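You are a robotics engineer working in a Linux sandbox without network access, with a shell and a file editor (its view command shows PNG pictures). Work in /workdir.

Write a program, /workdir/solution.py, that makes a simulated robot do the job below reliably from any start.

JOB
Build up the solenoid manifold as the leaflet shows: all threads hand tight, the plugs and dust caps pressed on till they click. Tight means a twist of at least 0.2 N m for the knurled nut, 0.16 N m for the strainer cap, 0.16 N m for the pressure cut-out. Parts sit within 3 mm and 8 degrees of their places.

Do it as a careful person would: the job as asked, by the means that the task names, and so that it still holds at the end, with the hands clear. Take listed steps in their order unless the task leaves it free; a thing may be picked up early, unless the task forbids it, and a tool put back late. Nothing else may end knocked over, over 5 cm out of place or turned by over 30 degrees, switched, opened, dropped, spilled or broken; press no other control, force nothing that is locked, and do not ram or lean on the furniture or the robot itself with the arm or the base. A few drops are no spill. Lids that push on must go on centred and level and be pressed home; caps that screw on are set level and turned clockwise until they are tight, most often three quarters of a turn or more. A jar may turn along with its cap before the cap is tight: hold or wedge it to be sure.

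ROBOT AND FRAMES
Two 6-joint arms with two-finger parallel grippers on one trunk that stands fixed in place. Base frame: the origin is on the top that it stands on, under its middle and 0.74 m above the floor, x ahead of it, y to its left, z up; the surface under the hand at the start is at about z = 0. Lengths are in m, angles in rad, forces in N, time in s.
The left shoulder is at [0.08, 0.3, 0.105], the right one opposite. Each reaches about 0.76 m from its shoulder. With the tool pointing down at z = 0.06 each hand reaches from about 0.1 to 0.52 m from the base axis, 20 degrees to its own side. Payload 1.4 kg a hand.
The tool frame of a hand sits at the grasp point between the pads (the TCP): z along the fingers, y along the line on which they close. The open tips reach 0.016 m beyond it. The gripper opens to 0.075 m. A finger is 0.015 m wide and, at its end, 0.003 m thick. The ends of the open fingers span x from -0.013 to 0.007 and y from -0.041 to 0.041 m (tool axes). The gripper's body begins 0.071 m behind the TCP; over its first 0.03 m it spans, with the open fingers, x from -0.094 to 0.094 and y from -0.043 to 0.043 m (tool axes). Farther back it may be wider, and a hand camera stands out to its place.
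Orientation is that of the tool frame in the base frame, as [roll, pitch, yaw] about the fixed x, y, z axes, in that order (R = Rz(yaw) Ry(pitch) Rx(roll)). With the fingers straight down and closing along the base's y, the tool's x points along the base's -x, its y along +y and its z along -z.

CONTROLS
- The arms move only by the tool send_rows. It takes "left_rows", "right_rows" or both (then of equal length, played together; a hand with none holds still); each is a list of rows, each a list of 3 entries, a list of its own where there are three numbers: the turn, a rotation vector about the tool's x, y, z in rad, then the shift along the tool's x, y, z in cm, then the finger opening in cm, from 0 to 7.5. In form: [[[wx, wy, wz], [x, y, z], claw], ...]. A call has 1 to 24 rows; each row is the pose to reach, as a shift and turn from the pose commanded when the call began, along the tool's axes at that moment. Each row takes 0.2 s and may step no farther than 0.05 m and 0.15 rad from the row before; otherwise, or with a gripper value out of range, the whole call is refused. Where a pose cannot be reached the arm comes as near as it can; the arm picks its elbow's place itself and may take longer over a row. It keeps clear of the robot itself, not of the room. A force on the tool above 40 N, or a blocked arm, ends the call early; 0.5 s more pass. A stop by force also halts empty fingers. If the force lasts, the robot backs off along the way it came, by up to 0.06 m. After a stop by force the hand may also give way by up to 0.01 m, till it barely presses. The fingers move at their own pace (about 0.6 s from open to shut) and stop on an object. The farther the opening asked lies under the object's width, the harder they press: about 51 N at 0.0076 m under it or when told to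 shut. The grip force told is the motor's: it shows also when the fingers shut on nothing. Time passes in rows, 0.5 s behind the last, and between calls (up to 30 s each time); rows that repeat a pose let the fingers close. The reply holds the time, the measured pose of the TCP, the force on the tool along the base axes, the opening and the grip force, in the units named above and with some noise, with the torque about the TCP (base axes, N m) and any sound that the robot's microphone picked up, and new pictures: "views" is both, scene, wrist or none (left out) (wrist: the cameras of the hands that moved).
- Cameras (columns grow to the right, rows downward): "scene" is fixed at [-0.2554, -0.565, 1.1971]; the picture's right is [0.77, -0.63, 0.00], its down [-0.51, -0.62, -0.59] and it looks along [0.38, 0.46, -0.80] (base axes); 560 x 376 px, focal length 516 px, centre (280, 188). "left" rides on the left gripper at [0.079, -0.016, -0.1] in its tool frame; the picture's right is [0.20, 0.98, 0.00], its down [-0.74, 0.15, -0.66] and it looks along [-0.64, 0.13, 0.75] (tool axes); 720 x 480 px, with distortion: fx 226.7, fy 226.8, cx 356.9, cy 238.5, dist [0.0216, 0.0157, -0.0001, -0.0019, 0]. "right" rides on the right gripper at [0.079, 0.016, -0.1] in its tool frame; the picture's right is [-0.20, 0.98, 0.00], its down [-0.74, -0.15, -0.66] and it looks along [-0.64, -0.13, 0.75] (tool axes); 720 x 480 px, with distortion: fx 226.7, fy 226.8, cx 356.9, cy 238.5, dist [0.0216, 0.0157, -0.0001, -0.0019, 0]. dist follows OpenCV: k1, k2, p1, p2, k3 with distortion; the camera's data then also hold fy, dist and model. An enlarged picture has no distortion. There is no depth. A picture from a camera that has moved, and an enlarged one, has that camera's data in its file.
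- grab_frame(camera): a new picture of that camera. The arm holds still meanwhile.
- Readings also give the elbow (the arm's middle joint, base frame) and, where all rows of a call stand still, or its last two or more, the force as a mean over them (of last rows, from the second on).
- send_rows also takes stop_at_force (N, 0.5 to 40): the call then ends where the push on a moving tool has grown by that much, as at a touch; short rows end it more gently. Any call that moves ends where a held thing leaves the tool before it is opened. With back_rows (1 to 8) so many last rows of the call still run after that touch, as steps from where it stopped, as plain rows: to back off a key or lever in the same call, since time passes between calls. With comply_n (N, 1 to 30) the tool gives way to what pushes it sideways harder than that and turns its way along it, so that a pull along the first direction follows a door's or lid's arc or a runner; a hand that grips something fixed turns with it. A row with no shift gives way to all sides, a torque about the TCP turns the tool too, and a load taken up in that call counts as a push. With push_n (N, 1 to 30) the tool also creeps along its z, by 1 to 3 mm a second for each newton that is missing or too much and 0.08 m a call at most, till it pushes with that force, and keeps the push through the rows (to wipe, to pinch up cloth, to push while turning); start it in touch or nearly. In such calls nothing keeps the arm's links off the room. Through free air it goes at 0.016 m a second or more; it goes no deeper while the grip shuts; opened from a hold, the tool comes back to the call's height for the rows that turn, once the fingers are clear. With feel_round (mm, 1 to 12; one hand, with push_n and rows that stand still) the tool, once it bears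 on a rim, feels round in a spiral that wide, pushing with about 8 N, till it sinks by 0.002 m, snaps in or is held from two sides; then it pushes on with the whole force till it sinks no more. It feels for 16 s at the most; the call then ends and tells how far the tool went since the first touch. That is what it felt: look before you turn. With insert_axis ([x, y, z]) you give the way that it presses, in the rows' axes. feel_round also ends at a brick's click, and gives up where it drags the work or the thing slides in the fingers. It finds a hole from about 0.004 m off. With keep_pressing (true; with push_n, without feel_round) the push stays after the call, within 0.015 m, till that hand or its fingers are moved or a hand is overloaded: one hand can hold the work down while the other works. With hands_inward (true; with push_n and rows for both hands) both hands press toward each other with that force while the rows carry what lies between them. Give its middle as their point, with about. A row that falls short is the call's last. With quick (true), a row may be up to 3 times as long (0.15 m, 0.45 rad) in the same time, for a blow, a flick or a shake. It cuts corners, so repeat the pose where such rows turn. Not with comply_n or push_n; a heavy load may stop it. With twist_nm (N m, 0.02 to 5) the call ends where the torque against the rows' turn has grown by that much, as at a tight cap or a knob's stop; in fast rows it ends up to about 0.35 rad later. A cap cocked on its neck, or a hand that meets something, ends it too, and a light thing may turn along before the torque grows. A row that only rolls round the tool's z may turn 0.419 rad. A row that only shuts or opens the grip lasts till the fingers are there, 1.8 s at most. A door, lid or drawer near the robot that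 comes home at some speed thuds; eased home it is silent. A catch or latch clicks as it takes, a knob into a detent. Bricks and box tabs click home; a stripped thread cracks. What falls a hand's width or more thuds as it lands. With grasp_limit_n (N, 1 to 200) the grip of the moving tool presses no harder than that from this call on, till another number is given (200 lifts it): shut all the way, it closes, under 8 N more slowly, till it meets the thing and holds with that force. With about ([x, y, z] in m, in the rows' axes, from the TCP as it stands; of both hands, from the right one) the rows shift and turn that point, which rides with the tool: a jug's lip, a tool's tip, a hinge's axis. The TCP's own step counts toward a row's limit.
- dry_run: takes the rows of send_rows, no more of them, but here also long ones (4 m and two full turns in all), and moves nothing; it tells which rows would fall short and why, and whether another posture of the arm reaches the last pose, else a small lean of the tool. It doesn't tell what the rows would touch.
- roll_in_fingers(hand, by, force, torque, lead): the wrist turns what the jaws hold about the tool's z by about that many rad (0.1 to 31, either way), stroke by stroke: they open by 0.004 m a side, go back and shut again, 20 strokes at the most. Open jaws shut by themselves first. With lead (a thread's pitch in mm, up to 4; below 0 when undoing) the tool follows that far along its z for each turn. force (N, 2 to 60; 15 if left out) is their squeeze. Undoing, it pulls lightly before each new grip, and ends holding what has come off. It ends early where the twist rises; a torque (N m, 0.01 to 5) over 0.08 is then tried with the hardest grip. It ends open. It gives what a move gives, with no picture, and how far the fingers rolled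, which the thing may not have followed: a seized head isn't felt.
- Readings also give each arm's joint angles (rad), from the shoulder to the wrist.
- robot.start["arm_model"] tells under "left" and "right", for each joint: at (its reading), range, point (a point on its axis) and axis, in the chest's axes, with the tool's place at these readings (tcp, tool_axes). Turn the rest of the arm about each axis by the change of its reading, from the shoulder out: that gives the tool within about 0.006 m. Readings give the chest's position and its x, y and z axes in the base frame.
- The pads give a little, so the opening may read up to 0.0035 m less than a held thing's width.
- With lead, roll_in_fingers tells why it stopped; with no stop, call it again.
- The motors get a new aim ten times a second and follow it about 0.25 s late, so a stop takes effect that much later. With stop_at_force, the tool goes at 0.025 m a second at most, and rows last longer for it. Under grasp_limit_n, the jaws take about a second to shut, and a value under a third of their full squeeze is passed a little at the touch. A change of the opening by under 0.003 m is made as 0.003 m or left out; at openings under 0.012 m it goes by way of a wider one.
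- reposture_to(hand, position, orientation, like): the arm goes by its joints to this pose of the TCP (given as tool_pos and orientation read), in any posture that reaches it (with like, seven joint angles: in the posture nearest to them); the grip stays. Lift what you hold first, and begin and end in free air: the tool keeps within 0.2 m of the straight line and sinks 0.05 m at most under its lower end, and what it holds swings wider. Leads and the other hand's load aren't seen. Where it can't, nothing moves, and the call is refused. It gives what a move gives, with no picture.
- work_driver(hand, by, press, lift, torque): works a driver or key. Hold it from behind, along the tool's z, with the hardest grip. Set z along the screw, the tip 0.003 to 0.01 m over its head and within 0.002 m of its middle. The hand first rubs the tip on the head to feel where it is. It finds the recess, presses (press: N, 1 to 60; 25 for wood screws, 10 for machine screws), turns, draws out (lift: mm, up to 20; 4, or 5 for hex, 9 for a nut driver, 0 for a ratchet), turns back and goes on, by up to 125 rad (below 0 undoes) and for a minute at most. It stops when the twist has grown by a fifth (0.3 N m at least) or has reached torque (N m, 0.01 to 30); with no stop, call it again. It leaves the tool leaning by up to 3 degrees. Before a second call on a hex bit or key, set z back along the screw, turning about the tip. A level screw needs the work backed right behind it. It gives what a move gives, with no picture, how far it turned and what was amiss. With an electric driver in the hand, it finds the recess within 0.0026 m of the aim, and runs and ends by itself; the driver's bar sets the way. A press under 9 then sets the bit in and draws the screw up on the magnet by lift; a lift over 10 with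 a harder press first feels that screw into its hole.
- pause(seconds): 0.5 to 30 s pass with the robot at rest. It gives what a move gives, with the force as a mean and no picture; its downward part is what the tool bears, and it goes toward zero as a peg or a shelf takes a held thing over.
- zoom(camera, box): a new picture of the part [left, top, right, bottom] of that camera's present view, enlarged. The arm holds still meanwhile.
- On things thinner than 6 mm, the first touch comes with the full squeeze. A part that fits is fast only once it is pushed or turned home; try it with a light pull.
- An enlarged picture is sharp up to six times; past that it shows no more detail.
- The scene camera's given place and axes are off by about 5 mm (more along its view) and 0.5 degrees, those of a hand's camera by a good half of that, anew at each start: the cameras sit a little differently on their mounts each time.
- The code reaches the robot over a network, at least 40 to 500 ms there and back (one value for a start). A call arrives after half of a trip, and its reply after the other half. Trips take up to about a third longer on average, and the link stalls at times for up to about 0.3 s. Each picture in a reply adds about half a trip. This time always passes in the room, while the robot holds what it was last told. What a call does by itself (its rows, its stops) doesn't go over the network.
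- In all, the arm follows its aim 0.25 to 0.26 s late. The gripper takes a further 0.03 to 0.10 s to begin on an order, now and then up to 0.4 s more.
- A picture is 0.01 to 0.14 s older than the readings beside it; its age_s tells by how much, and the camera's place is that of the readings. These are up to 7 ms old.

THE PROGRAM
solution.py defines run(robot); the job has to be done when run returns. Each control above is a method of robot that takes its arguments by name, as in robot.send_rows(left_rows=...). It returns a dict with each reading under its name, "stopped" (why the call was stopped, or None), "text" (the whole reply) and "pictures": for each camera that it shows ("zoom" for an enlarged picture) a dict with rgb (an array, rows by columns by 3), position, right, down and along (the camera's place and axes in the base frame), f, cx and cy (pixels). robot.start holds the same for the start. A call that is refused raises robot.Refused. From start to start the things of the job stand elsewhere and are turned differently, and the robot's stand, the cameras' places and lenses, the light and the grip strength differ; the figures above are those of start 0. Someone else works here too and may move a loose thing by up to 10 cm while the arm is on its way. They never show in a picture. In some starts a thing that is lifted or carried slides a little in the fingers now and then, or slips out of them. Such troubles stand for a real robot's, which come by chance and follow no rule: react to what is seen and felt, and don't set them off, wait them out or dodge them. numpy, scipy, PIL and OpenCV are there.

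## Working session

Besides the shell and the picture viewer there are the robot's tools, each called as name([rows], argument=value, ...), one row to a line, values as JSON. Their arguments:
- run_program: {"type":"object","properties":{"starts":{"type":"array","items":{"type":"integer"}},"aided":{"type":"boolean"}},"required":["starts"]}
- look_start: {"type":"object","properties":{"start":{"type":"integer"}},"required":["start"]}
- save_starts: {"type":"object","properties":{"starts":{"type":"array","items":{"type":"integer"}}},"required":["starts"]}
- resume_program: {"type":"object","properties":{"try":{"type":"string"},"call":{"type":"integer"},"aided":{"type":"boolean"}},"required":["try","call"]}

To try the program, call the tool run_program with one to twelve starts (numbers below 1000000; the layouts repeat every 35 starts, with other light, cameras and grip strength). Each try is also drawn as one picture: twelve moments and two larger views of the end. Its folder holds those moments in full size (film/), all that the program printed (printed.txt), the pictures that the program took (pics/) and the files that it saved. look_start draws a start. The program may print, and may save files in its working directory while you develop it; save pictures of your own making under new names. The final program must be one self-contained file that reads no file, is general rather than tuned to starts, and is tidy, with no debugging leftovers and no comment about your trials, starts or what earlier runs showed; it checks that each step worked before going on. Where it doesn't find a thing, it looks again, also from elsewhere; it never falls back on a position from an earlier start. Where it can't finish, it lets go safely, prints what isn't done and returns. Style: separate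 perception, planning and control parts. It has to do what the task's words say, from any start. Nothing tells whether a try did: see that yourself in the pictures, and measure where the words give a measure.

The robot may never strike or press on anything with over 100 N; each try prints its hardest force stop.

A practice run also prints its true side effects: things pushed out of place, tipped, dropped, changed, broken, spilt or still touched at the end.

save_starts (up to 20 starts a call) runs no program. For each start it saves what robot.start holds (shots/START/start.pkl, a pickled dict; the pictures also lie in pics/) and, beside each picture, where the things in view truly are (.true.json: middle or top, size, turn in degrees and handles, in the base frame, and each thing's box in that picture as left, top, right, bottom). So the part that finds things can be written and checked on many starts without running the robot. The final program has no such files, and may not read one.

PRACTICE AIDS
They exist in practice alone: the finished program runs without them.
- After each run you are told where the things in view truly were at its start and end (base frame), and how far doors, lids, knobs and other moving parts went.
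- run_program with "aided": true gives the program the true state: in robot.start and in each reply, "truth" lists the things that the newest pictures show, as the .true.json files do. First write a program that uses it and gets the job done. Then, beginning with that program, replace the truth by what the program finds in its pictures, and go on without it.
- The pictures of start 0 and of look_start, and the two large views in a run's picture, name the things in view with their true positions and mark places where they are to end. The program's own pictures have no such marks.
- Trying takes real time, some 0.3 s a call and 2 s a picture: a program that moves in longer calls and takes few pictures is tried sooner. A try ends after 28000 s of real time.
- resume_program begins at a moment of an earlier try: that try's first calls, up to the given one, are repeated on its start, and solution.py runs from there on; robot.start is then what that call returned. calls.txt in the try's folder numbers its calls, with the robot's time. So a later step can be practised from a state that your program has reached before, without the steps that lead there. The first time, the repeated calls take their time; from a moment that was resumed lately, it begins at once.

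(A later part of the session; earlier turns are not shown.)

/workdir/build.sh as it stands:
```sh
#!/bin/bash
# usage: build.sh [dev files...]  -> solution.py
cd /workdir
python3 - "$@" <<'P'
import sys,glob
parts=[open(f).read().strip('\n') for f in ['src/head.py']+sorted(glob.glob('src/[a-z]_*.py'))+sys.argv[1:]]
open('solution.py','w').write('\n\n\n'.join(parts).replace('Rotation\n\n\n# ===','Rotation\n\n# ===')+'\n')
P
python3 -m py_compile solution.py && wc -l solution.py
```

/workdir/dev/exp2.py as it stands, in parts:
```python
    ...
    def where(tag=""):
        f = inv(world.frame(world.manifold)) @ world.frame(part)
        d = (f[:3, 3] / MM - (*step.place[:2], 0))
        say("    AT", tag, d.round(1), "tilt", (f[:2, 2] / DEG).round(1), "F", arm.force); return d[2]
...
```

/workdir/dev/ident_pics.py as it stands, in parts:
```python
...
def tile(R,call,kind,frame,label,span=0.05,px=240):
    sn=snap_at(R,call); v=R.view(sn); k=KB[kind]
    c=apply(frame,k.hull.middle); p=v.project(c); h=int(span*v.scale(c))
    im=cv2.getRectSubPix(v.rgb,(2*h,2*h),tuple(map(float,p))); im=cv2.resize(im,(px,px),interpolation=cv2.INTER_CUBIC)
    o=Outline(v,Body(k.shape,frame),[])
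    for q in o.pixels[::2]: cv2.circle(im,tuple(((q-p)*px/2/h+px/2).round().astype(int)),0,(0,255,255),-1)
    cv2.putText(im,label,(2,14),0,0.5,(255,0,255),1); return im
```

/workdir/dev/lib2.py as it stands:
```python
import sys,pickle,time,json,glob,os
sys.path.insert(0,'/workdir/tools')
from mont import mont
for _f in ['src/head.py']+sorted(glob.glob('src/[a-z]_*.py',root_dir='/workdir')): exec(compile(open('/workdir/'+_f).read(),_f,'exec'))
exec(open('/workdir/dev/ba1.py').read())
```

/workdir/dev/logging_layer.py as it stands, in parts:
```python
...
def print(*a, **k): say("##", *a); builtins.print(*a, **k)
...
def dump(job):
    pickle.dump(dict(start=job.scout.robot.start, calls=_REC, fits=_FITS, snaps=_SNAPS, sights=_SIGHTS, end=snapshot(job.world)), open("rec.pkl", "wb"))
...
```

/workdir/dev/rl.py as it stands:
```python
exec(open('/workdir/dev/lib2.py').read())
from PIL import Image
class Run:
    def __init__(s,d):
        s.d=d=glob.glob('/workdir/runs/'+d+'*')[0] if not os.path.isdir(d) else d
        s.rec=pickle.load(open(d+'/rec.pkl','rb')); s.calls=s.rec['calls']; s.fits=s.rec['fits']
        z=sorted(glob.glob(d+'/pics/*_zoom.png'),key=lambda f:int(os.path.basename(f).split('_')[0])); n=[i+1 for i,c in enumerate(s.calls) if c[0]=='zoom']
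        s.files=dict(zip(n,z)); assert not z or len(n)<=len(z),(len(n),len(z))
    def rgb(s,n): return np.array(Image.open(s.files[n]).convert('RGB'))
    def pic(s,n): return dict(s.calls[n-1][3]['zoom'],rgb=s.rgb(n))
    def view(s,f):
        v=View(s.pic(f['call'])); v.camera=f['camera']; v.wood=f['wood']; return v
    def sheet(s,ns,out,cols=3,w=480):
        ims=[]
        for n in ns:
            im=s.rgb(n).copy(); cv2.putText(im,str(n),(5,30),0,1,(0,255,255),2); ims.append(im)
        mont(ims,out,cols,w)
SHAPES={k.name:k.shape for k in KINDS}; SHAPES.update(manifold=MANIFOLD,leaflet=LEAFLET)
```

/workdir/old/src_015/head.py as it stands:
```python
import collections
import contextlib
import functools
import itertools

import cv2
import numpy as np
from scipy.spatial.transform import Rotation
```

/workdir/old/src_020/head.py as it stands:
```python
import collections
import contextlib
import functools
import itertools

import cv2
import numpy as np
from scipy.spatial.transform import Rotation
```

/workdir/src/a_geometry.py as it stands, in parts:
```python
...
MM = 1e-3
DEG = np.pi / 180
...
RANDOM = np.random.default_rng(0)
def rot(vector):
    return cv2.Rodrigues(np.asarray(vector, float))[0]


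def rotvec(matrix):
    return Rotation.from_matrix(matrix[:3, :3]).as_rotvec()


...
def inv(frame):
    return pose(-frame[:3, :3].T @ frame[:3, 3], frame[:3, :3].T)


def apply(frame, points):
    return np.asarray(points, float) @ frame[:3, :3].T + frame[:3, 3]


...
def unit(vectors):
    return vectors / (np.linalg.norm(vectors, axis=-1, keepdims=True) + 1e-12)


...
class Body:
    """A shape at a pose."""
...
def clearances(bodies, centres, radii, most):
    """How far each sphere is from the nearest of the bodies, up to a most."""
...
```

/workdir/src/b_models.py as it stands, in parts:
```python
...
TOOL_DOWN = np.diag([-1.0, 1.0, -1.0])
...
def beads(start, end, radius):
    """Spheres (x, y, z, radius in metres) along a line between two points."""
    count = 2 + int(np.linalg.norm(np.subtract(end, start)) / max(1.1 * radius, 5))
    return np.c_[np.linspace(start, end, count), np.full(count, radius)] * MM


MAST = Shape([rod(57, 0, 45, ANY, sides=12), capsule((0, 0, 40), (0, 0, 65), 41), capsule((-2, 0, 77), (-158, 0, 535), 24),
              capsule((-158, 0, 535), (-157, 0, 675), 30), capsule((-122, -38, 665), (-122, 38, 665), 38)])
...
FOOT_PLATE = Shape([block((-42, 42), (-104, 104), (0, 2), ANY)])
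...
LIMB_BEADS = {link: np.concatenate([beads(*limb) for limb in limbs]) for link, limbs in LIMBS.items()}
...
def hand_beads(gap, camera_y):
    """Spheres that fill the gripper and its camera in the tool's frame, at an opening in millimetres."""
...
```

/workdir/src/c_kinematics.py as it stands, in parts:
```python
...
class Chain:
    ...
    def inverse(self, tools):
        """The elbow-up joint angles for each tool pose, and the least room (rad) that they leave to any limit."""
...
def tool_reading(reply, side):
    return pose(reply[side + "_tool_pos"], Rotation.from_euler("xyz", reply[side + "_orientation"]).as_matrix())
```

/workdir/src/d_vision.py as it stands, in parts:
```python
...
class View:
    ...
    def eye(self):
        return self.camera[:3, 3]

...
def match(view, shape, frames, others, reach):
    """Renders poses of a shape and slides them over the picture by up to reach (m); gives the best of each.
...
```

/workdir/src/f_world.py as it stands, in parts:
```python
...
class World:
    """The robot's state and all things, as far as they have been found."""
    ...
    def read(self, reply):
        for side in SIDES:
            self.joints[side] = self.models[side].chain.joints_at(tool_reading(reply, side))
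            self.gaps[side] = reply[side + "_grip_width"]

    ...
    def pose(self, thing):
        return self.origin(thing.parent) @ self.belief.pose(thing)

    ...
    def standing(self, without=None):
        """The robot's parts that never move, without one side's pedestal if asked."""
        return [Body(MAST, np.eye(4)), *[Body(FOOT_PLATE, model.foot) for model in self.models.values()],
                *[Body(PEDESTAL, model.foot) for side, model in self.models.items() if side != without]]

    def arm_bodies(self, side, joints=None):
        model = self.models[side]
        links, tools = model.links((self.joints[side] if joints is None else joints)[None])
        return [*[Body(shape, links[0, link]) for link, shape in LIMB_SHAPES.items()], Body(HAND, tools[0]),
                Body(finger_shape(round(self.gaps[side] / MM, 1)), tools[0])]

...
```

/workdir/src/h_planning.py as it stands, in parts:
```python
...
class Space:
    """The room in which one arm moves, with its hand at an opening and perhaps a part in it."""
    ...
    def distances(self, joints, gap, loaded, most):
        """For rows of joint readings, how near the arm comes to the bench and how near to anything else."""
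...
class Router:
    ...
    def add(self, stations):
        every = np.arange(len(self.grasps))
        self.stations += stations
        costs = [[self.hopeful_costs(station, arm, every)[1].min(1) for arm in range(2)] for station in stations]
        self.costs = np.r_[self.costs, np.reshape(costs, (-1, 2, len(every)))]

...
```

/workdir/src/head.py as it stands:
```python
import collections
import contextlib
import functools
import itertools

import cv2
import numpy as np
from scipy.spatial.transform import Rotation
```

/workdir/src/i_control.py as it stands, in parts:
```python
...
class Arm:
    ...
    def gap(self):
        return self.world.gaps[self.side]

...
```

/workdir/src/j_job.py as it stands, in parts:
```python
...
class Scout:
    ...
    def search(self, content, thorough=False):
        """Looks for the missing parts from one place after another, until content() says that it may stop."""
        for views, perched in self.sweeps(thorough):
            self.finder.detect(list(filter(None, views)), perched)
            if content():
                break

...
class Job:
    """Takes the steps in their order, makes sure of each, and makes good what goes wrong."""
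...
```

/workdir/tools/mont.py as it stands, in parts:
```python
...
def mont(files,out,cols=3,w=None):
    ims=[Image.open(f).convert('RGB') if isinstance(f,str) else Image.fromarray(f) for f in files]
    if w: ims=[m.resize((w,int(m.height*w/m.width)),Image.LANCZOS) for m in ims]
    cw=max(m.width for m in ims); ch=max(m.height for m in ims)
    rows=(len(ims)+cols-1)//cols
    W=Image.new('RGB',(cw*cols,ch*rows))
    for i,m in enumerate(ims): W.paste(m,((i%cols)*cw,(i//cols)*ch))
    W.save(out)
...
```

View /workdir/pics/a.png

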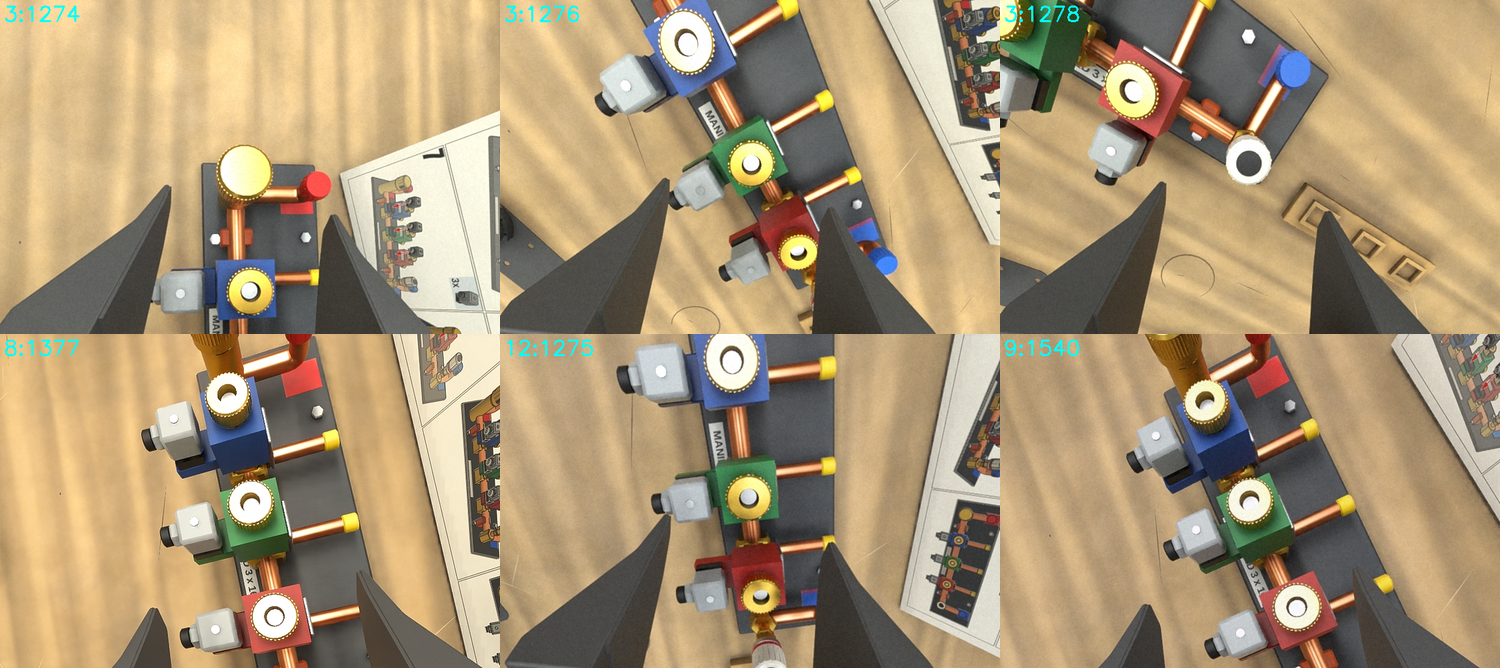

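```bash
cd /workdir && cat > /tmp/a.py <<'E'
exec(open('/workdir/dev/rl.py').read())
import re
for s in (0,1,3,5,6,7,8,12):
    d='/workdir/runs/027_start%d'%s; L=open(d+'/log.txt').read().split('\n'); calls=pickle.load(open(d+'/rec.pkl','rb'))['calls']
    seen=set()
    for i,l in enumerate(L):
        if l.startswith('!! TROUBLE') and ('fell short' in l or 'blocked' in l or 'passed its' in l):
            n=int(re.match(r'\[(\d+)',L[i-1]).group(1)); c=calls[n-1]; side='left' if 'left_rows' in c[1] else 'right'
            ex=[x for x in c[2]['text'].split('\n') if 'reach' in x or 'stopped' in x]
            plan=next(x for x in L[i::-1] if x.startswith('  plan')); plan=plan.split('cpu')[1].split('|')[0][5:]
            key=plan[:12]
            if key in seen: continue
            seen.add(key)
            print(s,n,l.split(' < ',1)[1][7:40],plan,np.array(c[2][side+'_joint angles'])[[0,1,3,4,5,6]].round(2),len(c[1][side+'_rows']),'\n     ',' '.join(ex)[:170])
E
python3 /tmp/a.py
```

```text
0 1175 travel < grasp < bring < do < bui r(0.176 0.130) t37 o9 c1.5  [ 1.62  0.66  1.38  1.1   2.16 -1.51] 4 
      right hand out of reach, approached as far as the arm can: row 3 (row 3: the arm would meet the robot's body; short by 0.004 m and 0.017 rad)
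0 1178 travel < grasp < bring < do < bui r(0.176 0.129) t37 o9 c1.3  [ 1.61  0.66  1.36  1.13  2.08 -1.51] 3 
      right hand out of reach, approached as far as the arm can: row 1 (row 1: the arm would meet the robot's body; short by 0.006 m and 0.035 rad)
1 1266 follow < glide < settle < grasp < r(0.194 0.150) t37 o5 c2.1  [ 1.58  0.73  1.27  1.11  2.18 -1.47] 5 
      right hand out of reach, approached as far as the arm can: row 1 (row 1: the arm would meet the robot's body; short by 0.006 m and 0.0 rad)
1 1271 follow < glide < settle < grasp < r(0.193 0.150) t37 o5 c1.8  [ 1.58  0.73  1.27  1.1   2.17 -1.47] 5 
      right hand out of reach, approached as far as the arm can: row 2 (row 2: the arm would meet the robot's body; short by 0.01 m and 0.0 rad)
1 1277 travel < grasp < bring < do < bui l(0.195 0.148) t37 o5 c1.9  [ 1.54 -0.41  2.6   0.92  2.22 -1.62] 4 
      left hand out of reach, approached as far as the arm can: row 3 (row 3: the arm would meet the robot's body; short by 0.005 m and 0.0 rad)
3 307 follow < glide < settle < set_dow l(0.139 0.048) t44 o9 c1.2  [ 1.88 -0.22  2.58  0.52  2.32 -1.85] 9 
      left hand out of reach, approached as far as the arm can: row 4 (row 4: the arm would meet the robot's body; short by 0.004 m and 0.0 rad)
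3 311 travel < carry < bring < clear <  l(0.148 -0.035) t45 o9 c1.0 [ 1.88 -0.22  2.58  0.52  2.32 -1.85] 23 
      left hand out of reach, approached as far as the arm can: row 1 (row 1: the arm would meet the robot's body; short by 0.009 m and 0.0 rad)
5 984 travel < look_with < inspect < br l(0.201 0.203) t37 o5 c3.9  [-0.26 -0.39  2.45  1.21  1.12  1.34] 16 
      stopped in row 15 (left hand): the arm was blocked (arm near the robot's body); the commanded pose is now the measured one
5 988 travel < grasp < bring < do < bui l(0.199 0.204) t37 o3 c4.3  [-0.32 -0.37  2.49  1.25  1.02  1.33] 6 
      left hand out of reach, approached as far as the arm can: row 3 (row 3: the arm would meet the robot's body; short by 0.009 m and 0.122 rad)
5 1004 travel < look_with < inspect < br l(0.202 0.199) t-7 o9 c1.4  [ 0.5  -0.37  2.33  1.14  1.35 -0.56] 18 
      left hand out of reach, approached as far as the arm can: row 17 (row 17: the arm would meet the robot's body; short by 0.004 m and 0.017 rad)
5 1030 follow < glide < settle < grasp < r(0.199 0.146) t37 o9 c1.5  [ 1.61  0.75  1.24  1.09  2.22 -1.5 ] 4 
      right hand out of reach, approached as far as the arm can: row 1 (row 1: the arm would meet the robot's body; short by 0.005 m and 0.0 rad)
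5 1043 follow < glide < settle < grasp < l(0.191 0.150) t37 o5 c2.1  [ 1.46 -0.45  2.64  0.97  2.22 -1.74] 5 
      left hand out of reach, approached as far as the arm can: row 1 (row 1: the arm would meet the robot's body; short by 0.007 m and 0.0 rad)
6 312 follow < glide < settle < set_dow l(0.222 -0.306) t-52 o9 c1.1  [1.39 0.91 0.94 0.48 2.02 0.4 ] 8 
      left hand out of reach, approached as far as the arm can: row 5 (row 5: the arm would meet the robot's body; short by 0.009 m and 0.0 rad)
6 316 follow < glide < settle < set_dow l(0.223 -0.307) t-53 o9 c0.9  [1.39 0.9  0.96 0.45 2.03 0.39] 7 
      left hand out of reach, approached as far as the arm can: row 4 (row 4: the arm would meet the robot's body; short by 0.006 m and 0.0 rad)
6 581 follow < glide < settle < grasp < r(0.060 0.141) t0 o9 c0.8  [ 1.68  0.72  1.22  1.16  1.58 -1.44] 4 
      right hand out of reach, approached as far as the arm can: row 4 (row 4: the arm would meet the robot's body; short by 0.003 m and 0.0 rad)
6 1230 lean < push < press < fit_on < do r(0.312 -0.254) t0 o4 c0.7 [0.2  0.14 1.78 1.24 1.6  0.05] 5 
      stopped in row 5 (right hand): the force on the tool passed its limit at 40 N (the readings are from after the stop); the commanded pose is now the measured one
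7 1024 travel < grasp < bring < do < bui r(0.176 -0.142) t37 o9 c1.5  [ 1.82 -0.31  2.52  1.02  2.12 -1.21] 3 
      right hand out of reach, approached as far as the arm can: row 2 (row 2: the arm would meet the robot's body; short by 0.006 m and 0.035 rad)
7 1035 follow < glide < settle < grasp < l(0.175 -0.144) t37 o9 c1.5  [ 1.63  0.75  1.22  1.17  2.22 -1.55] 5 
      left hand out of reach, approached as far as the arm can: row 1 (row 1: the arm would meet the robot's body; short by 0.006 m and 0.0 rad)
8 311 follow < glide < settle < grasp < l(0.192 -0.188) t-44 o5 c1.6  [1.46 0.89 0.88 1.27 2.33 1.44] 5 
      left hand out of reach, approached as far as the arm can: row 3 (row 3: the arm would meet the robot's body; short by 0.007 m and 0.0 rad)
8 316 follow < glide < settle < grasp < l(0.194 -0.187) t-44 o9 c1.4  [1.46 0.88 0.89 1.27 2.33 1.45] 5 
      left hand out of reach, approached as far as the arm can: row 3 (row 3: the arm would meet the robot's body; short by 0.004 m and 0.0 rad)
8 322 travel < grasp < bring < do < bui r(0.193 -0.186) t37 o3 c3.4  [ 1.6  -0.57  2.67  1.04  2.2  -1.58] 6 
      right hand out of reach, approached as far as the arm can: row 5 (row 5: the arm would meet the robot's body; short by 0.007 m and 0.017 rad)
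8 325 travel < grasp < bring < do < bui r(0.194 -0.187) t37 o3 c3.4  [ 1.59 -0.55  2.66  1.04  2.2  -1.57] 6 
      right hand out of reach, approached as far as the arm can: row 5 (row 5: the arm would meet the robot's body; short by 0.008 m and 0.017 rad)
12 295 follow < glide < set_down < bring l(0.179 -0.163) t44 o9 c1.1 [ 1.64  0.67  1.56  0.68  2.31 -1.86] 5 
      left hand out of reach, approached as far as the arm can: row 2 (row 2: the arm would meet the robot's body; short by 0.004 m and 0.0 rad)
```

```bash
cd /workdir && cat > /tmp/a.py <<'E'
exec(open('/workdir/dev/rl.py').read())
import re
bad=[];good=[]
for d in sorted(glob.glob('/workdir/runs/027_start*')):
    calls=pickle.load(open(d+'/rec.pkl','rb'))['calls']
    for n,c in enumerate(calls,1):
        if c[0]!='send_rows': continue
        side='left' if 'left_rows' in c[1] else 'right'; T=tool_reading(c[2],side)
        (bad if "robot's body" in c[2]['text'] else good).append((d.split('start')[1],n,side,T,np.array(c[2][side+'_joint angles'])[[0,1,3,4,5,6]],c[2][side+'_grip_width']))
pickle.dump((bad,good),open('/tmp/bg.pkl','wb'))
last=None
for s,n,side,T,q,g in bad:
    if last is not None and np.linalg.norm(last-T)<0.05: continue
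    last=T
    P=apply(T,np.array([(0,0,0),(-44,0,-70),(-100,0,-70),(83,0,-108),(-44,0,-190)])*MM)*1000
    print(s,n,side[0],' '.join('(%4.0f %4.0f %3.0f)'%tuple(p) for p in P))
E
python3 /tmp/a.py
```

```text
0 1175 r ( 169  130  69) (  94  129 103) (  47  130  72) ( 179  125 205) (  28  126 203)
0 1178 r ( 161  129  61) (  89  129 101) (  40  130  73) ( 181  126 196) (  30  128 205)
1 1266 r ( 187  146  68) ( 111  149 101) (  65  155  69) ( 193  134 203) (  43  146 199)
1 1277 l ( 200  147  74) ( 123  147 104) (  78  148  70) ( 202  147 210) (  51  148 200)
1 1280 l ( 193  145  69) ( 117  146 103) (  71  146  72) ( 202  147 205) (  51  147 203)
12 295 l ( 171 -174  48) (  94 -151  68) (  55 -141  29) ( 158 -166 183) (  15 -125 154)
3 307 l ( 127   36  73) (  57   77  91) (  21   94  52) ( 116   53 208) ( -14  123 176)
5 984 l ( 213  226  85) ( 211  296 128) ( 208  346 103) ( 217  200 219) ( 210  350 236)
5 985 l ( 206  232  91) ( 197  304 131) ( 187  352 104) ( 218  214 226) ( 195  363 236)
5 988 l ( 203  217  88) ( 198  292 122) ( 191  339  91) ( 217  209 223) ( 201  359 221)
5 1004 l ( 183  218  71) ( 209  195 146) ( 237  147 155) ( 149  312 163) ( 217  221 263)
5 1030 r ( 177  162  75) ( 100  160 104) (  55  164  71) ( 178  147 210) (  28  151 199)
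6 312 l ( 230 -300  69) ( 211 -280 147) ( 236 -304 191) ( 134 -203  70) ( 145 -212 221)
6 581 r (  56  152  31) (  12  150 101) ( -44  151 101) ( 138  146 139) (  11  145 221)
7 1024 r ( 143 -135  65) (  70 -134 102) (  22 -129  74) ( 158 -149 200) (   7 -141 205)
7 1035 l ( 169 -156  77) (  92 -152 107) (  47 -151  73) ( 170 -154 213) (  19 -147 202)
8 311 l ( 198 -180  57) ( 181 -180 138) ( 222 -179 177) (  64 -183  78) (  98 -181 225)
8 322 r ( 190 -176  73) ( 113 -179 104) (  68 -180  71) ( 194 -176 209) (  43 -181 201)
```

```bash
cd /workdir && cat dev/selfcol.py; cat > /tmp/b.py <<'E'
exec(open('/workdir/dev/rl.py').read())
bad,good=pickle.load(open('/tmp/bg.pkl','rb'))
def beads_of(S):
    out=[]
    for s,n,side,T,q,g in S:
        b=hand_beads(75,-16 if side=='left' else 16); b=b[b[:,2]<-0.055]; P=apply(T,b[:,:3]); P[:,1]*=np.sign(P[:,1].mean()); out.append(np.c_[P,b[:,3]])
    return np.array(out)
bad=[b for b in bad if not(b[0]=='5' and b[1]<1020)]
B=beads_of(bad); G=beads_of([g for g in good if g[3][0,3]<0.3 and abs(g[3][1,3])<0.36 and g[3][2,3]<0.15]); print(B.shape,G.shape)
res=[]
for x in np.arange(-0.02,0.13,0.02):
  for y in np.arange(0.04,0.3,0.02):
    for z in np.arange(-0.02,0.16,0.02):
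        p=np.array([x,y,z]); dg=(np.linalg.norm(G[...,:3]-p,axis=2)-G[...,3]).min(1); db=(np.linalg.norm(B[...,:3]-p,axis=2)-B[...,3]).min(1)
        res.append(((dg<np.percentile(db,80)).sum(),p,np.percentile(db,[0,20,50,80,100])*1000,np.sort(dg)[[0,5,20]]*1000))
for r in sorted(res,key=lambda r:r[0])[:8]: print(r[0],r[1],r[2].round(),r[3].round())
E
python3 /tmp/b.py
```

```text
def run(robot):
    job = Job(robot); w = job.world; side = "right"; m = w.models[side]; chain = m.chain
    now = tool_reading(robot.start, side); rng = np.random.default_rng(1); out = []
    while len(out) < 260:
        r, tilt, roll = rng.uniform(0.06, 0.17), rng.uniform(-20, 45), rng.uniform(-115, 115) * (rng.random() < 0.7)
        T = pose((chain.base[0] + r, chain.base[1], rng.uniform(0.025, 0.07)), rot(roll * DEG * Z) @ rot(tilt * DEG * Y) @ TOOL_DOWN)
        J, room = chain.inverse(T)
        if room[0] < 0.03: continue
        step = inv(now) @ T
        try: text = robot.dry_run(right_rows=[[rotvec(step).tolist(), (100 * step[:3, 3]).tolist(), 4.0]])["text"]
        except robot.Refused as e: text = "REFUSED " + str(e)
        out.append((r, tilt, roll, T, J[0], text))
    pickle.dump((robot.start, out), open("selfcol.pkl", "wb"))
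(26, 52, 4) (2841, 52, 4)
59 [0.06 0.18 0.1 ] [-10.  -5.   4.   9.  52.] [-13.  -7.  -2.]
61 [0.06 0.18 0.08] [-9. -1.  5. 14. 47.] [-10.  -5.   2.]
65 [0.06 0.2  0.08] [-18.   2.  15.  27.  64.] [-8.  5. 11.]
67 [0.04 0.24 0.04] [ 41.  54.  62.  72. 103.] [50. 52. 57.]
67 [0.06 0.22 0.06] [ 8. 20. 31. 48. 84.] [17. 26. 31.]
69 [0.04 0.22 0.06] [15. 30. 44. 50. 79.] [24. 30. 36.]
69 [0.04 0.24 0.02] [ 55.  59.  72.  81. 111.] [54. 55. 68.]
71 [0.04 0.24 0.  ] [ 61.  75.  85.  93. 121.] [61. 62. 76.]
```

```bash
cd /workdir && cat > dev/selfcol2.py <<'E'
def run(robot):
    job = Job(robot); w = job.world; side = "right"; m = w.models[side]; chain = m.chain
    now = tool_reading(robot.start, side); rng = np.random.default_rng(int(abs(now[2,3])*1e6)); out = []
    while len(out) < 1500:
        tilt = rng.uniform(-55, 55) * (rng.random() < 0.8)
        T = pose((rng.uniform(0.0, 0.25), rng.uniform(-0.42, 0.25), rng.uniform(0.02, 0.12)), rot(rng.uniform(0, 6.283) * Z) @ rot(tilt * DEG * Y) @ TOOL_DOWN)
        J, room = chain.inverse(T)
        if room[0] < 0.03: continue
        step = inv(now) @ T; gap = float(rng.choice([2.5, 5.5]))
        try: text = robot.dry_run(right_rows=[[rotvec(step).tolist(), (100 * step[:3, 3]).tolist(), gap]])["text"]
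        except robot.Refused as e: text = "REFUSED " + str(e)
        out.append((T, J[0], gap, text))
    pickle.dump((robot.start, out), open("selfcol.pkl", "wb"))
E
./build.sh dev/logging_layer.py dev/selfcol2.py
```

```text
2583 solution.py
```

run_program(starts=[0,1], aided=true)

```text
start 0: the program ran to its end; ended at 303 s after 1500 calls; force stops 0; side effects: none; picture: runs/028_start0/film.png
truly, at the start (base frame, m): seal ring middle [0.221, 0.168, 0.004], turned 94.0 degrees; valve coil middle [0.174, 0.244, 0.02], turned -83.0 degrees; seal ring middle [0.328, 0.429, 0.004], turned 26.0 degrees; valve coil middle [0.252, 0.263, 0.02], turned 174.0 degrees; seal ring middle [0.377, 0.496, 0.004], turned 117.0 degrees; valve coil middle [0.451, 0.272, 0.02], turned -176.0 degrees; mesh strainer middle [0.502, 0.408, 0.024], turned 157.0 degrees; knurled nut middle [0.087, 0.135, 0.008], turned 127.0 degrees; coil plug middle [0.244, 0.093, 0.013], turned -1.0 degrees; knurled nut middle [0.145, 0.039, 0.008], turned -115.0 degrees; coil plug middle [0.357, 0.045, 0.021], turned 24.0 degrees; knurled nut middle [0.457, 0.031, 0.008], turned 108.0 degrees; coil plug middle [0.181, -0.092, 0.013], turned 8.0 degrees; strainer cap middle [0.275, 0.642, 0.014], turned -152.0 degrees; pressure cut-out middle [0.227, -0.3, 0.013], turned -18.0 degrees; dust cap middle [0.458, 0.095, 0.008], turned -158.0 degrees
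truly, at the end (base frame, m): seal ring middle [0.221, 0.168, 0.004], turned 94.0 degrees; valve coil middle [0.174, 0.244, 0.02], turned -83.0 degrees; seal ring middle [0.328, 0.429, 0.004], turned 26.0 degrees; valve coil middle [0.252, 0.263, 0.02], turned 174.0 degrees; seal ring middle [0.377, 0.496, 0.004], turned 117.0 degrees; valve coil middle [0.451, 0.272, 0.02], turned -176.0 degrees; mesh strainer middle [0.502, 0.408, 0.024], turned 157.0 degrees; knurled nut middle [0.087, 0.135, 0.008], turned 127.0 degrees; coil plug middle [0.244, 0.093, 0.013], turned -1.0 degrees; knurled nut middle [0.145, 0.039, 0.008], turned -115.0 degrees; coil plug middle [0.357, 0.045, 0.021], turned 24.0 degrees; knurled nut middle [0.457, 0.031, 0.008], turned 108.0 degrees; coil plug middle [0.181, -0.092, 0.013], turned 8.0 degrees; strainer cap middle [0.275, 0.642, 0.014], turned -152.0 degrees; pressure cut-out middle [0.227, -0.3, 0.013], turned -18.0 degrees; dust cap middle [0.458, 0.095, 0.008], turned -158.0 degrees

start 1: the program ran to its end; ended at 313 s after 1500 calls; force stops 0; side effects: none; picture: runs/028_start1/film.png
truly, at the start (base frame, m): seal ring middle [0.477, 0.228, 0.004], turned -22.0 degrees; valve coil middle [0.575, 0.507, 0.02], turned -57.0 degrees; seal ring middle [0.236, 0.226, 0.004], turned 49.0 degrees; valve coil middle [0.142, 0.558, 0.02], turned 123.0 degrees; seal ring middle [0.376, 0.484, 0.004], turned -51.0 degrees; valve coil middle [0.275, 0.318, 0.02], turned 66.0 degrees; mesh strainer middle [0.305, 0.449, 0.024], turned 103.0 degrees; knurled nut middle [0.178, -0.14, 0.008], turned -155.0 degrees; coil plug middle [0.316, -0.234, 0.013], turned -144.0 degrees; coil plug middle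 [0.142, -0.005, 0.013], turned -18.0 degrees; knurled nut middle [0.376, -0.401, 0.008], turned -133.0 degrees; coil plug middle [0.314, -0.302, 0.013], turned -42.0 degrees; strainer cap middle [0.423, 0.404, 0.014], turned -5.0 degrees; pressure cut-out middle [0.235, 0.019, 0.013], turned -163.0 degrees; dust cap middle [0.4, -0.187, 0.008], turned 125.0 degrees; plug holder middle [0.261, -0.215, 0.011], turned -99.0 degrees
truly, at the end (base frame, m): seal ring middle [0.477, 0.228, 0.004], turned -22.0 degrees; valve coil middle [0.575, 0.507, 0.02], turned -57.0 degrees; seal ring middle [0.236, 0.226, 0.004], turned 49.0 degrees; valve coil middle [0.142, 0.558, 0.02], turned 123.0 degrees; seal ring middle [0.376, 0.484, 0.004], turned -51.0 degrees; valve coil middle [0.275, 0.318, 0.02], turned 66.0 degrees; mesh strainer middle [0.305, 0.449, 0.024], turned 103.0 degrees; knurled nut middle [0.178, -0.14, 0.008], turned -155.0 degrees; coil plug middle [0.316, -0.234, 0.013], turned -144.0 degrees; coil plug middle [0.142, -0.005, 0.013], turned -18.0 degrees; knurled nut middle [0.376, -0.401, 0.008], turned -133.0 degrees; coil plug middle [0.314, -0.302, 0.013], turned -42.0 degrees; strainer cap middle [0.423, 0.404, 0.014], turned -5.0 degrees; pressure cut-out middle [0.235, 0.019, 0.013], turned -163.0 degrees; dust cap middle [0.4, -0.187, 0.008], turned 125.0 degrees; plug holder middle [0.261, -0.215, 0.011], turned -99.0 degrees
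```

```bash
cd /workdir && cat > /tmp/b.py <<'E'
exec(open('/workdir/dev/rl.py').read())
import re
D=[]
for s in (0,1): st,o=pickle.load(open('runs/028_start%d/selfcol.pkl'%s,'rb')); D+=o
print(collections.Counter(re.sub(r'[-\d.]+','#',d[3])[:110] for d in D).most_common(4))
w=World(st); m=w.models['right']; T=np.array([d[0] for d in D]); J=np.array([d[1] for d in D]); bad=np.array(['body' in d[3] for d in D]); print(bad.mean(), m.chain.base)
short=np.array([float(re.search(r'short by ([\d.]+)',d[3]).group(1)) if 'short by' in d[3] else 0 for d in D])
w.belief.values['right','sag']*=0
sp=Space(w,'right',0.04); sp.obstacles=[*w.standing('right'),*w.arm_bodies('left')]; sp.obstacles=[b for b in sp.obstacles if b.shape is not FOOT_PLATE]
ap=sp.distances(J,0.04,False,0.1)[1]
for lo,hi in ((-1,-.01),(-.01,0),(0,.005),(.005,.01),(.01,.02),(.02,.04),(.04,.06),(.06,1)): k=(ap>lo)&(ap<=hi); print(lo,k.sum(),bad[k].mean().round(2))
pickle.dump((T,J,bad,ap,short),open('/tmp/sc.pkl','wb'))
im=np.full((3,500,1000,3),255,np.uint8)
for t,b,a in zip(T,bad,ap):
    if a>0.015 or not b:
        for i,p in enumerate([(-44,0,-80),(83,0,-108),(0,0,0)]):
            P=apply(t,np.array(p)*MM)*1000
            if P[2]<(135,135,60)[i]: cv2.circle(im[i],(int(400-P[1]*1.2),int(380-P[0]*1.2)),4 if b else 2,(255,0,0) if b else (0,0,255),-1)
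for i in range(3):
    for p in ((0,0),(60,300),(60,-300)): cv2.circle(im[i],(int(400-p[1]*1.2),int(380-p[0]*1.2)),50,(0,0,0),1)
mont(list(im),'pics/a.png',2,750)
E
python3 /tmp/b.py
```

```text
[('every row is in reach', 1640), ("right hand would fall short: row # (row #: the arm would meet the robot's body; short by # m and # rad; no cle", 1071), ('right hand would fall short: row # (row #: joint # at its end (# is at the shoulder); short by # m and # rad; ', 173), ("right hand would fall short: row # (row #: the arm would meet the robot's body; short by # m and # rad; anothe", 81)]
0.384 [ 0.06   -0.3002]
-1 784 0.9
-0.01 244 0.8
0 109 0.6
0.005 126 0.48
0.01 234 0.23
0.02 462 0.13
0.04 379 0.04
0.06 662 0.0
```

View /workdir/pics/a.png

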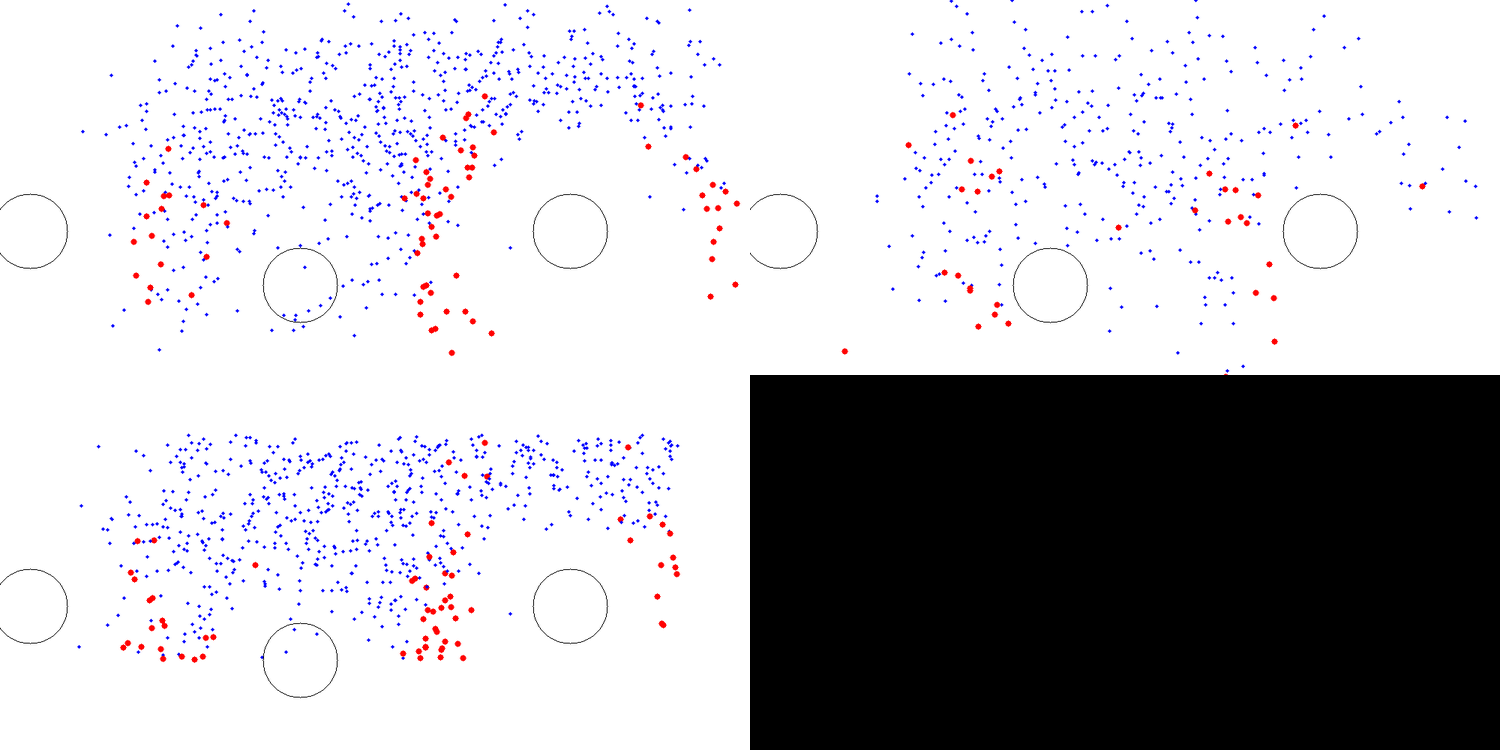

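```bash
cd /workdir && cat > /tmp/b.py <<'E'
exec(open('/workdir/dev/rl.py').read())
st,o=pickle.load(open('runs/028_start0/selfcol.pkl','rb')); o+=pickle.load(open('runs/028_start1/selfcol.pkl','rb'))[1]
keep=np.array(['its end' not in d[3] for d in o]); gap=np.array([d[2] for d in o])[keep]
T,J,bad,ap,short=[a[keep] for a in pickle.load(open('/tmp/sc.pkl','rb'))]
w=World(st); m=w.models['right']; w.belief.values['right','sag']*=0
links,tools=m.links(J)
def cen(b,F): return b[:,:3]@F[:,:3,:3].transpose(0,2,1)+F[:,None,:3,3]
def boxd(P,lo,hi):
    q=np.abs(P-(lo+hi)/2)-(hi-lo)/2; return np.linalg.norm(np.maximum(q,0),axis=-1)+np.minimum(q.max(-1),0)
def parts(p):
    hx0,hx1,hy,h,rped,hped,rup,mast,ry,rx0,rx1,rz,camr,back=p
    b=hand_beads(75,16).copy(); b[-2:,3]+=camr*MM; b[b[:,0]<-0.09,3]+=back*MM
    b=np.r_[b,beads((rx0,-ry,rz),(rx1,-ry,rz),8),beads((rx0,ry,rz),(rx1,ry,rz),8)]
    P=cen(b,tools)/MM; r=b[:,3]/MM; Q=P.copy(); Q[...,1]=np.abs(Q[...,1]); Q-=(60,300,0)
    d1=(boxd(Q,np.array([-hx0,-hy,-50]),np.array([hx1,hy,h]))-r).min(1)
    d2=(np.linalg.norm(Q-np.clip(Q,(0,0,0),(0,0,hped)),axis=2)-rped-r).min(1)
    L=cen(b,np.linalg.inv(links[:,1])@tools)/MM; d3=(np.linalg.norm(L-np.clip(L,(20,0,105),(20,0,369)),axis=2)-rup-r).min(1)
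    return np.array([d1,d2,d3,dm-mast])
sp=Space(w,'right',0.04); hb=hand_beads(75,16)
C=np.concatenate([cen(hb,tools),*[cen(b,links[:,k]) for k,b in LIMB_BEADS.items()]],1); R=np.concatenate([hb[:,3],*[b[:,3] for b in LIMB_BEADS.values()]])
dm=clearances([Body(MAST,np.eye(4)),*w.arm_bodies('left')],C.reshape(-1,3),np.tile(R,len(J)),0.1).reshape(len(J),-1).min(1)/MM
def loss(p): d=parts(p).min(0); return (1/(1+np.exp(np.clip(np.where(bad,-d,d)/2.5,-30,30)))).sum()
p=np.array([42,42,104,60,48,100,40,0,50,-80,-10,-70,0,0.]); best=loss(p)
for step in (12,6,3,1.5):
    for _ in range(3):
        for i in range(len(p)):
            for sgn in (1,-1):
                q=p.copy(); q[i]+=sgn*step; l=loss(q)
                if l<best-0.05: best,p=l,q; break
    print(step,round(best),p)
D=parts(p); d=D.min(0)
for lo,hi in ((-999,-10),(-10,-5),(-5,0),(0,5),(5,10),(10,20),(20,40),(40,999)): k=(d>lo)&(d<=hi); print(lo,k.sum(),bad[k].mean().round(2),[(int((k&(D.argmin(0)==i)&bad).sum()),int((k&(D.argmin(0)==i)).sum())) for i in range(4)])
E
python3 /tmp/b.py
```

```text
12 179 [ 78.  30. 104.  60.  60. 112.  40.   0.  62. -68. -10. -58.   0. -24.]
6 175 [ 96.  30. 110.  60.  60. 112.  34.   0.  62. -74.   2. -52.   0. -24.]
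3 173 [ 96.  30. 110.  57.  60. 115.  34.  -3.  59. -77.   2. -52.   0. -24.]
1.5 173 [ 96.   30.  110.   58.5  60.  113.5  35.5  -1.5  60.5 -77.    2.  -52.    0.  -24. ]
-999 937 0.98 [(153, 156), (493, 508), (55, 55), (213, 218)]
-10 120 0.87 [(26, 29), (39, 45), (6, 7), (33, 39)]
-5 119 0.6 [(17, 28), (24, 42), (6, 8), (24, 41)]
0 105 0.31 [(4, 16), (17, 44), (3, 9), (9, 36)]
5 102 0.13 [(4, 17), (2, 42), (1, 8), (6, 35)]
10 214 0.04 [(3, 49), (1, 69), (0, 15), (5, 81)]
20 375 0.02 [(0, 69), (4, 114), (0, 38), (3, 154)]
40 849 0.0 [(1, 144), (0, 157), (0, 90), (0, 458)]
```

```bash
cd /workdir && cat > /tmp/b.py <<'E'
exec(open('/workdir/dev/rl.py').read())
st,o=pickle.load(open('runs/028_start0/selfcol.pkl','rb')); o+=pickle.load(open('runs/028_start1/selfcol.pkl','rb'))[1]
o+=[(d[3],d[4],4.0,d[5]) for d in pickle.load(open('runs/025_start7/selfcol.pkl','rb'))[1]]
o=[d for d in o if 'its end' not in d[3]]
T=np.array([d[0] for d in o]); J=np.array([d[1] for d in o]); bad=np.array(['body' in d[3] for d in o]); gap=np.array([d[2] for d in o])
w=World(st); m=w.models['right']; w.belief.values['right','sag']*=0
links,tools=m.links(J)
def cen(b,F): return b[:,:3]@F[:,:3,:3].transpose(0,2,1)+F[:,None,:3,3]
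hb=hand_beads(75,16)
C=np.concatenate([cen(hb,tools),*[cen(b,links[:,k]) for k,b in LIMB_BEADS.items()]],1); R=np.concatenate([hb[:,3],*[b[:,3] for b in LIMB_BEADS.values()]])
dm=clearances([Body(MAST,np.eye(4)),*w.arm_bodies('left')],C.reshape(-1,3),np.tile(R,len(J)),0.1).reshape(len(J),-1).min(1)/MM
Q=cen(hb,tools)/MM; Q[...,1]=np.abs(Q[...,1]); dp=(np.linalg.norm((Q-(60,300,0))[...,:2],axis=2)-hb[:,3]/MM).min(1)
k=(dm>8)&(dp>10)&(dp<150); T,J,bad,gap,links,tools=T[k],J[k],bad[k],gap[k],links[k],tools[k]; print(k.sum(),bad.mean())
foot=np.array([pose((0.06,0.3*np.sign(t[1,3]),0)) for t in T])
def sat(F,A,B):
    """separation of box A (in frame F) and box B (outer)"""
    A=np.reshape(A,(3,2)); B=np.reshape(B,(3,2)); Rm=F[:,:3,:3]; c=Rm@A.mean(1)+F[:,:3,3]/MM-B.mean(1); ha=np.abs(np.diff(A)[:,0])/2; hb=np.abs(np.diff(B)[:,0])/2
    U=Rm.transpose(0,2,1); E=np.broadcast_to(np.eye(3),U.shape); ax=np.concatenate([U,E,unit(np.cross(U[:,:,None],E[:,None]).reshape(-1,9,3)+1e-7)],1)
    return (np.abs(np.einsum('nki,ni->nk',ax,c))-np.abs(ax@Rm)@ha-np.abs(ax)@hb).max(1)
Fs=[np.linalg.inv(f)@tools for f in (foot,links[:,0],links[:,1])]
def box(p): return (p[0],p[1],-p[2],p[2],p[3],p[4])
cache={}
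def parts(p):
    P=p.reshape(-1,5); out=[]
    for a in range(4):
        for b in range(3):
            key=(b,*P[a],*P[4+b])
            if key not in cache: cache[key]=sat(Fs[b],box(P[a]),box(P[4+b]))
            out.append(cache[key])
    return np.array(out)
def loss(p,s): d=parts(p).min(0); return (1/(1+np.exp(np.clip(np.where(bad,-d,d)/s,-30,30)))).sum()
p=np.array([-100,8,50,-95,-55, -30,7,45,-55,16, 0,97,30,-126,-95, -76,-12,32,-220,-95, -42,42,104,0,60, -45,50,50,0,135, -15,55,40,105,369.])
for step,s in ((12,4),(6,3),(3,2),(6,1.5),(1.5,1.5)):
    best=loss(p,s)
    for _ in range(4):
        for i in RANDOM.permutation(len(p)):
            for sgn in (1,-1):
                q=p.copy(); q[i]+=sgn*step; l=loss(q,s)
                if l<best-0.05: best,p=l,q; break
    print(step,round(best))
print(p.reshape(-1,5))
D=parts(p); d=D.min(0)
for lo,hi in ((-999,-10),(-10,-5),(-5,0),(0,5),(5,10),(10,20),(20,40),(40,999)): k=(d>lo)&(d<=hi); print(lo,k.sum(),bad[k].mean().round(2),[bad[k&(gap==g)].mean().round(2) for g in (2.5,5.5)])
print(np.bincount(D.argmin(0)[np.abs(d)<5],minlength=12).reshape(4,3))
E
timeout 550 python3 /tmp/b.py 2>&1 | grep -v Warn
```

```text
1799 0.40411339633129517
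12 164
6 139
3 121
6 114
1.5 111
[[ -82.     9.5   62.  -101.   -38.5]
 [ -45.    10.    51.   -67.     5.5]
 [   0.   106.    15.  -144.  -114.5]
 [ -76.   -12.    26.  -220.   -95. ]
 [ -96.    30.   105.5    0.    61.5]
 [ -45.    38.    54.5    0.   151.5]
 [ -15.    55.    13.    75.   369. ]]
-999 548 0.98 [np.float64(0.99), np.float64(0.97)]
-10 81 0.85 [np.float64(0.81), np.float64(0.83)]
-5 85 0.79 [np.float64(0.84), np.float64(0.72)]
0 100 0.22 [np.float64(0.25), np.float64(0.19)]
5 91 0.13 [np.float64(0.19), np.float64(0.08)]
10 180 0.06 [np.float64(0.06), np.float64(0.08)]
20 315 0.02 [np.float64(0.03), np.float64(0.03)]
40 399 0.01 [np.float64(0.01), np.float64(0.01)]
[[15 13 27]
 [40  4 31]
 [ 4  9 42]
 [ 0  0  0]]
```

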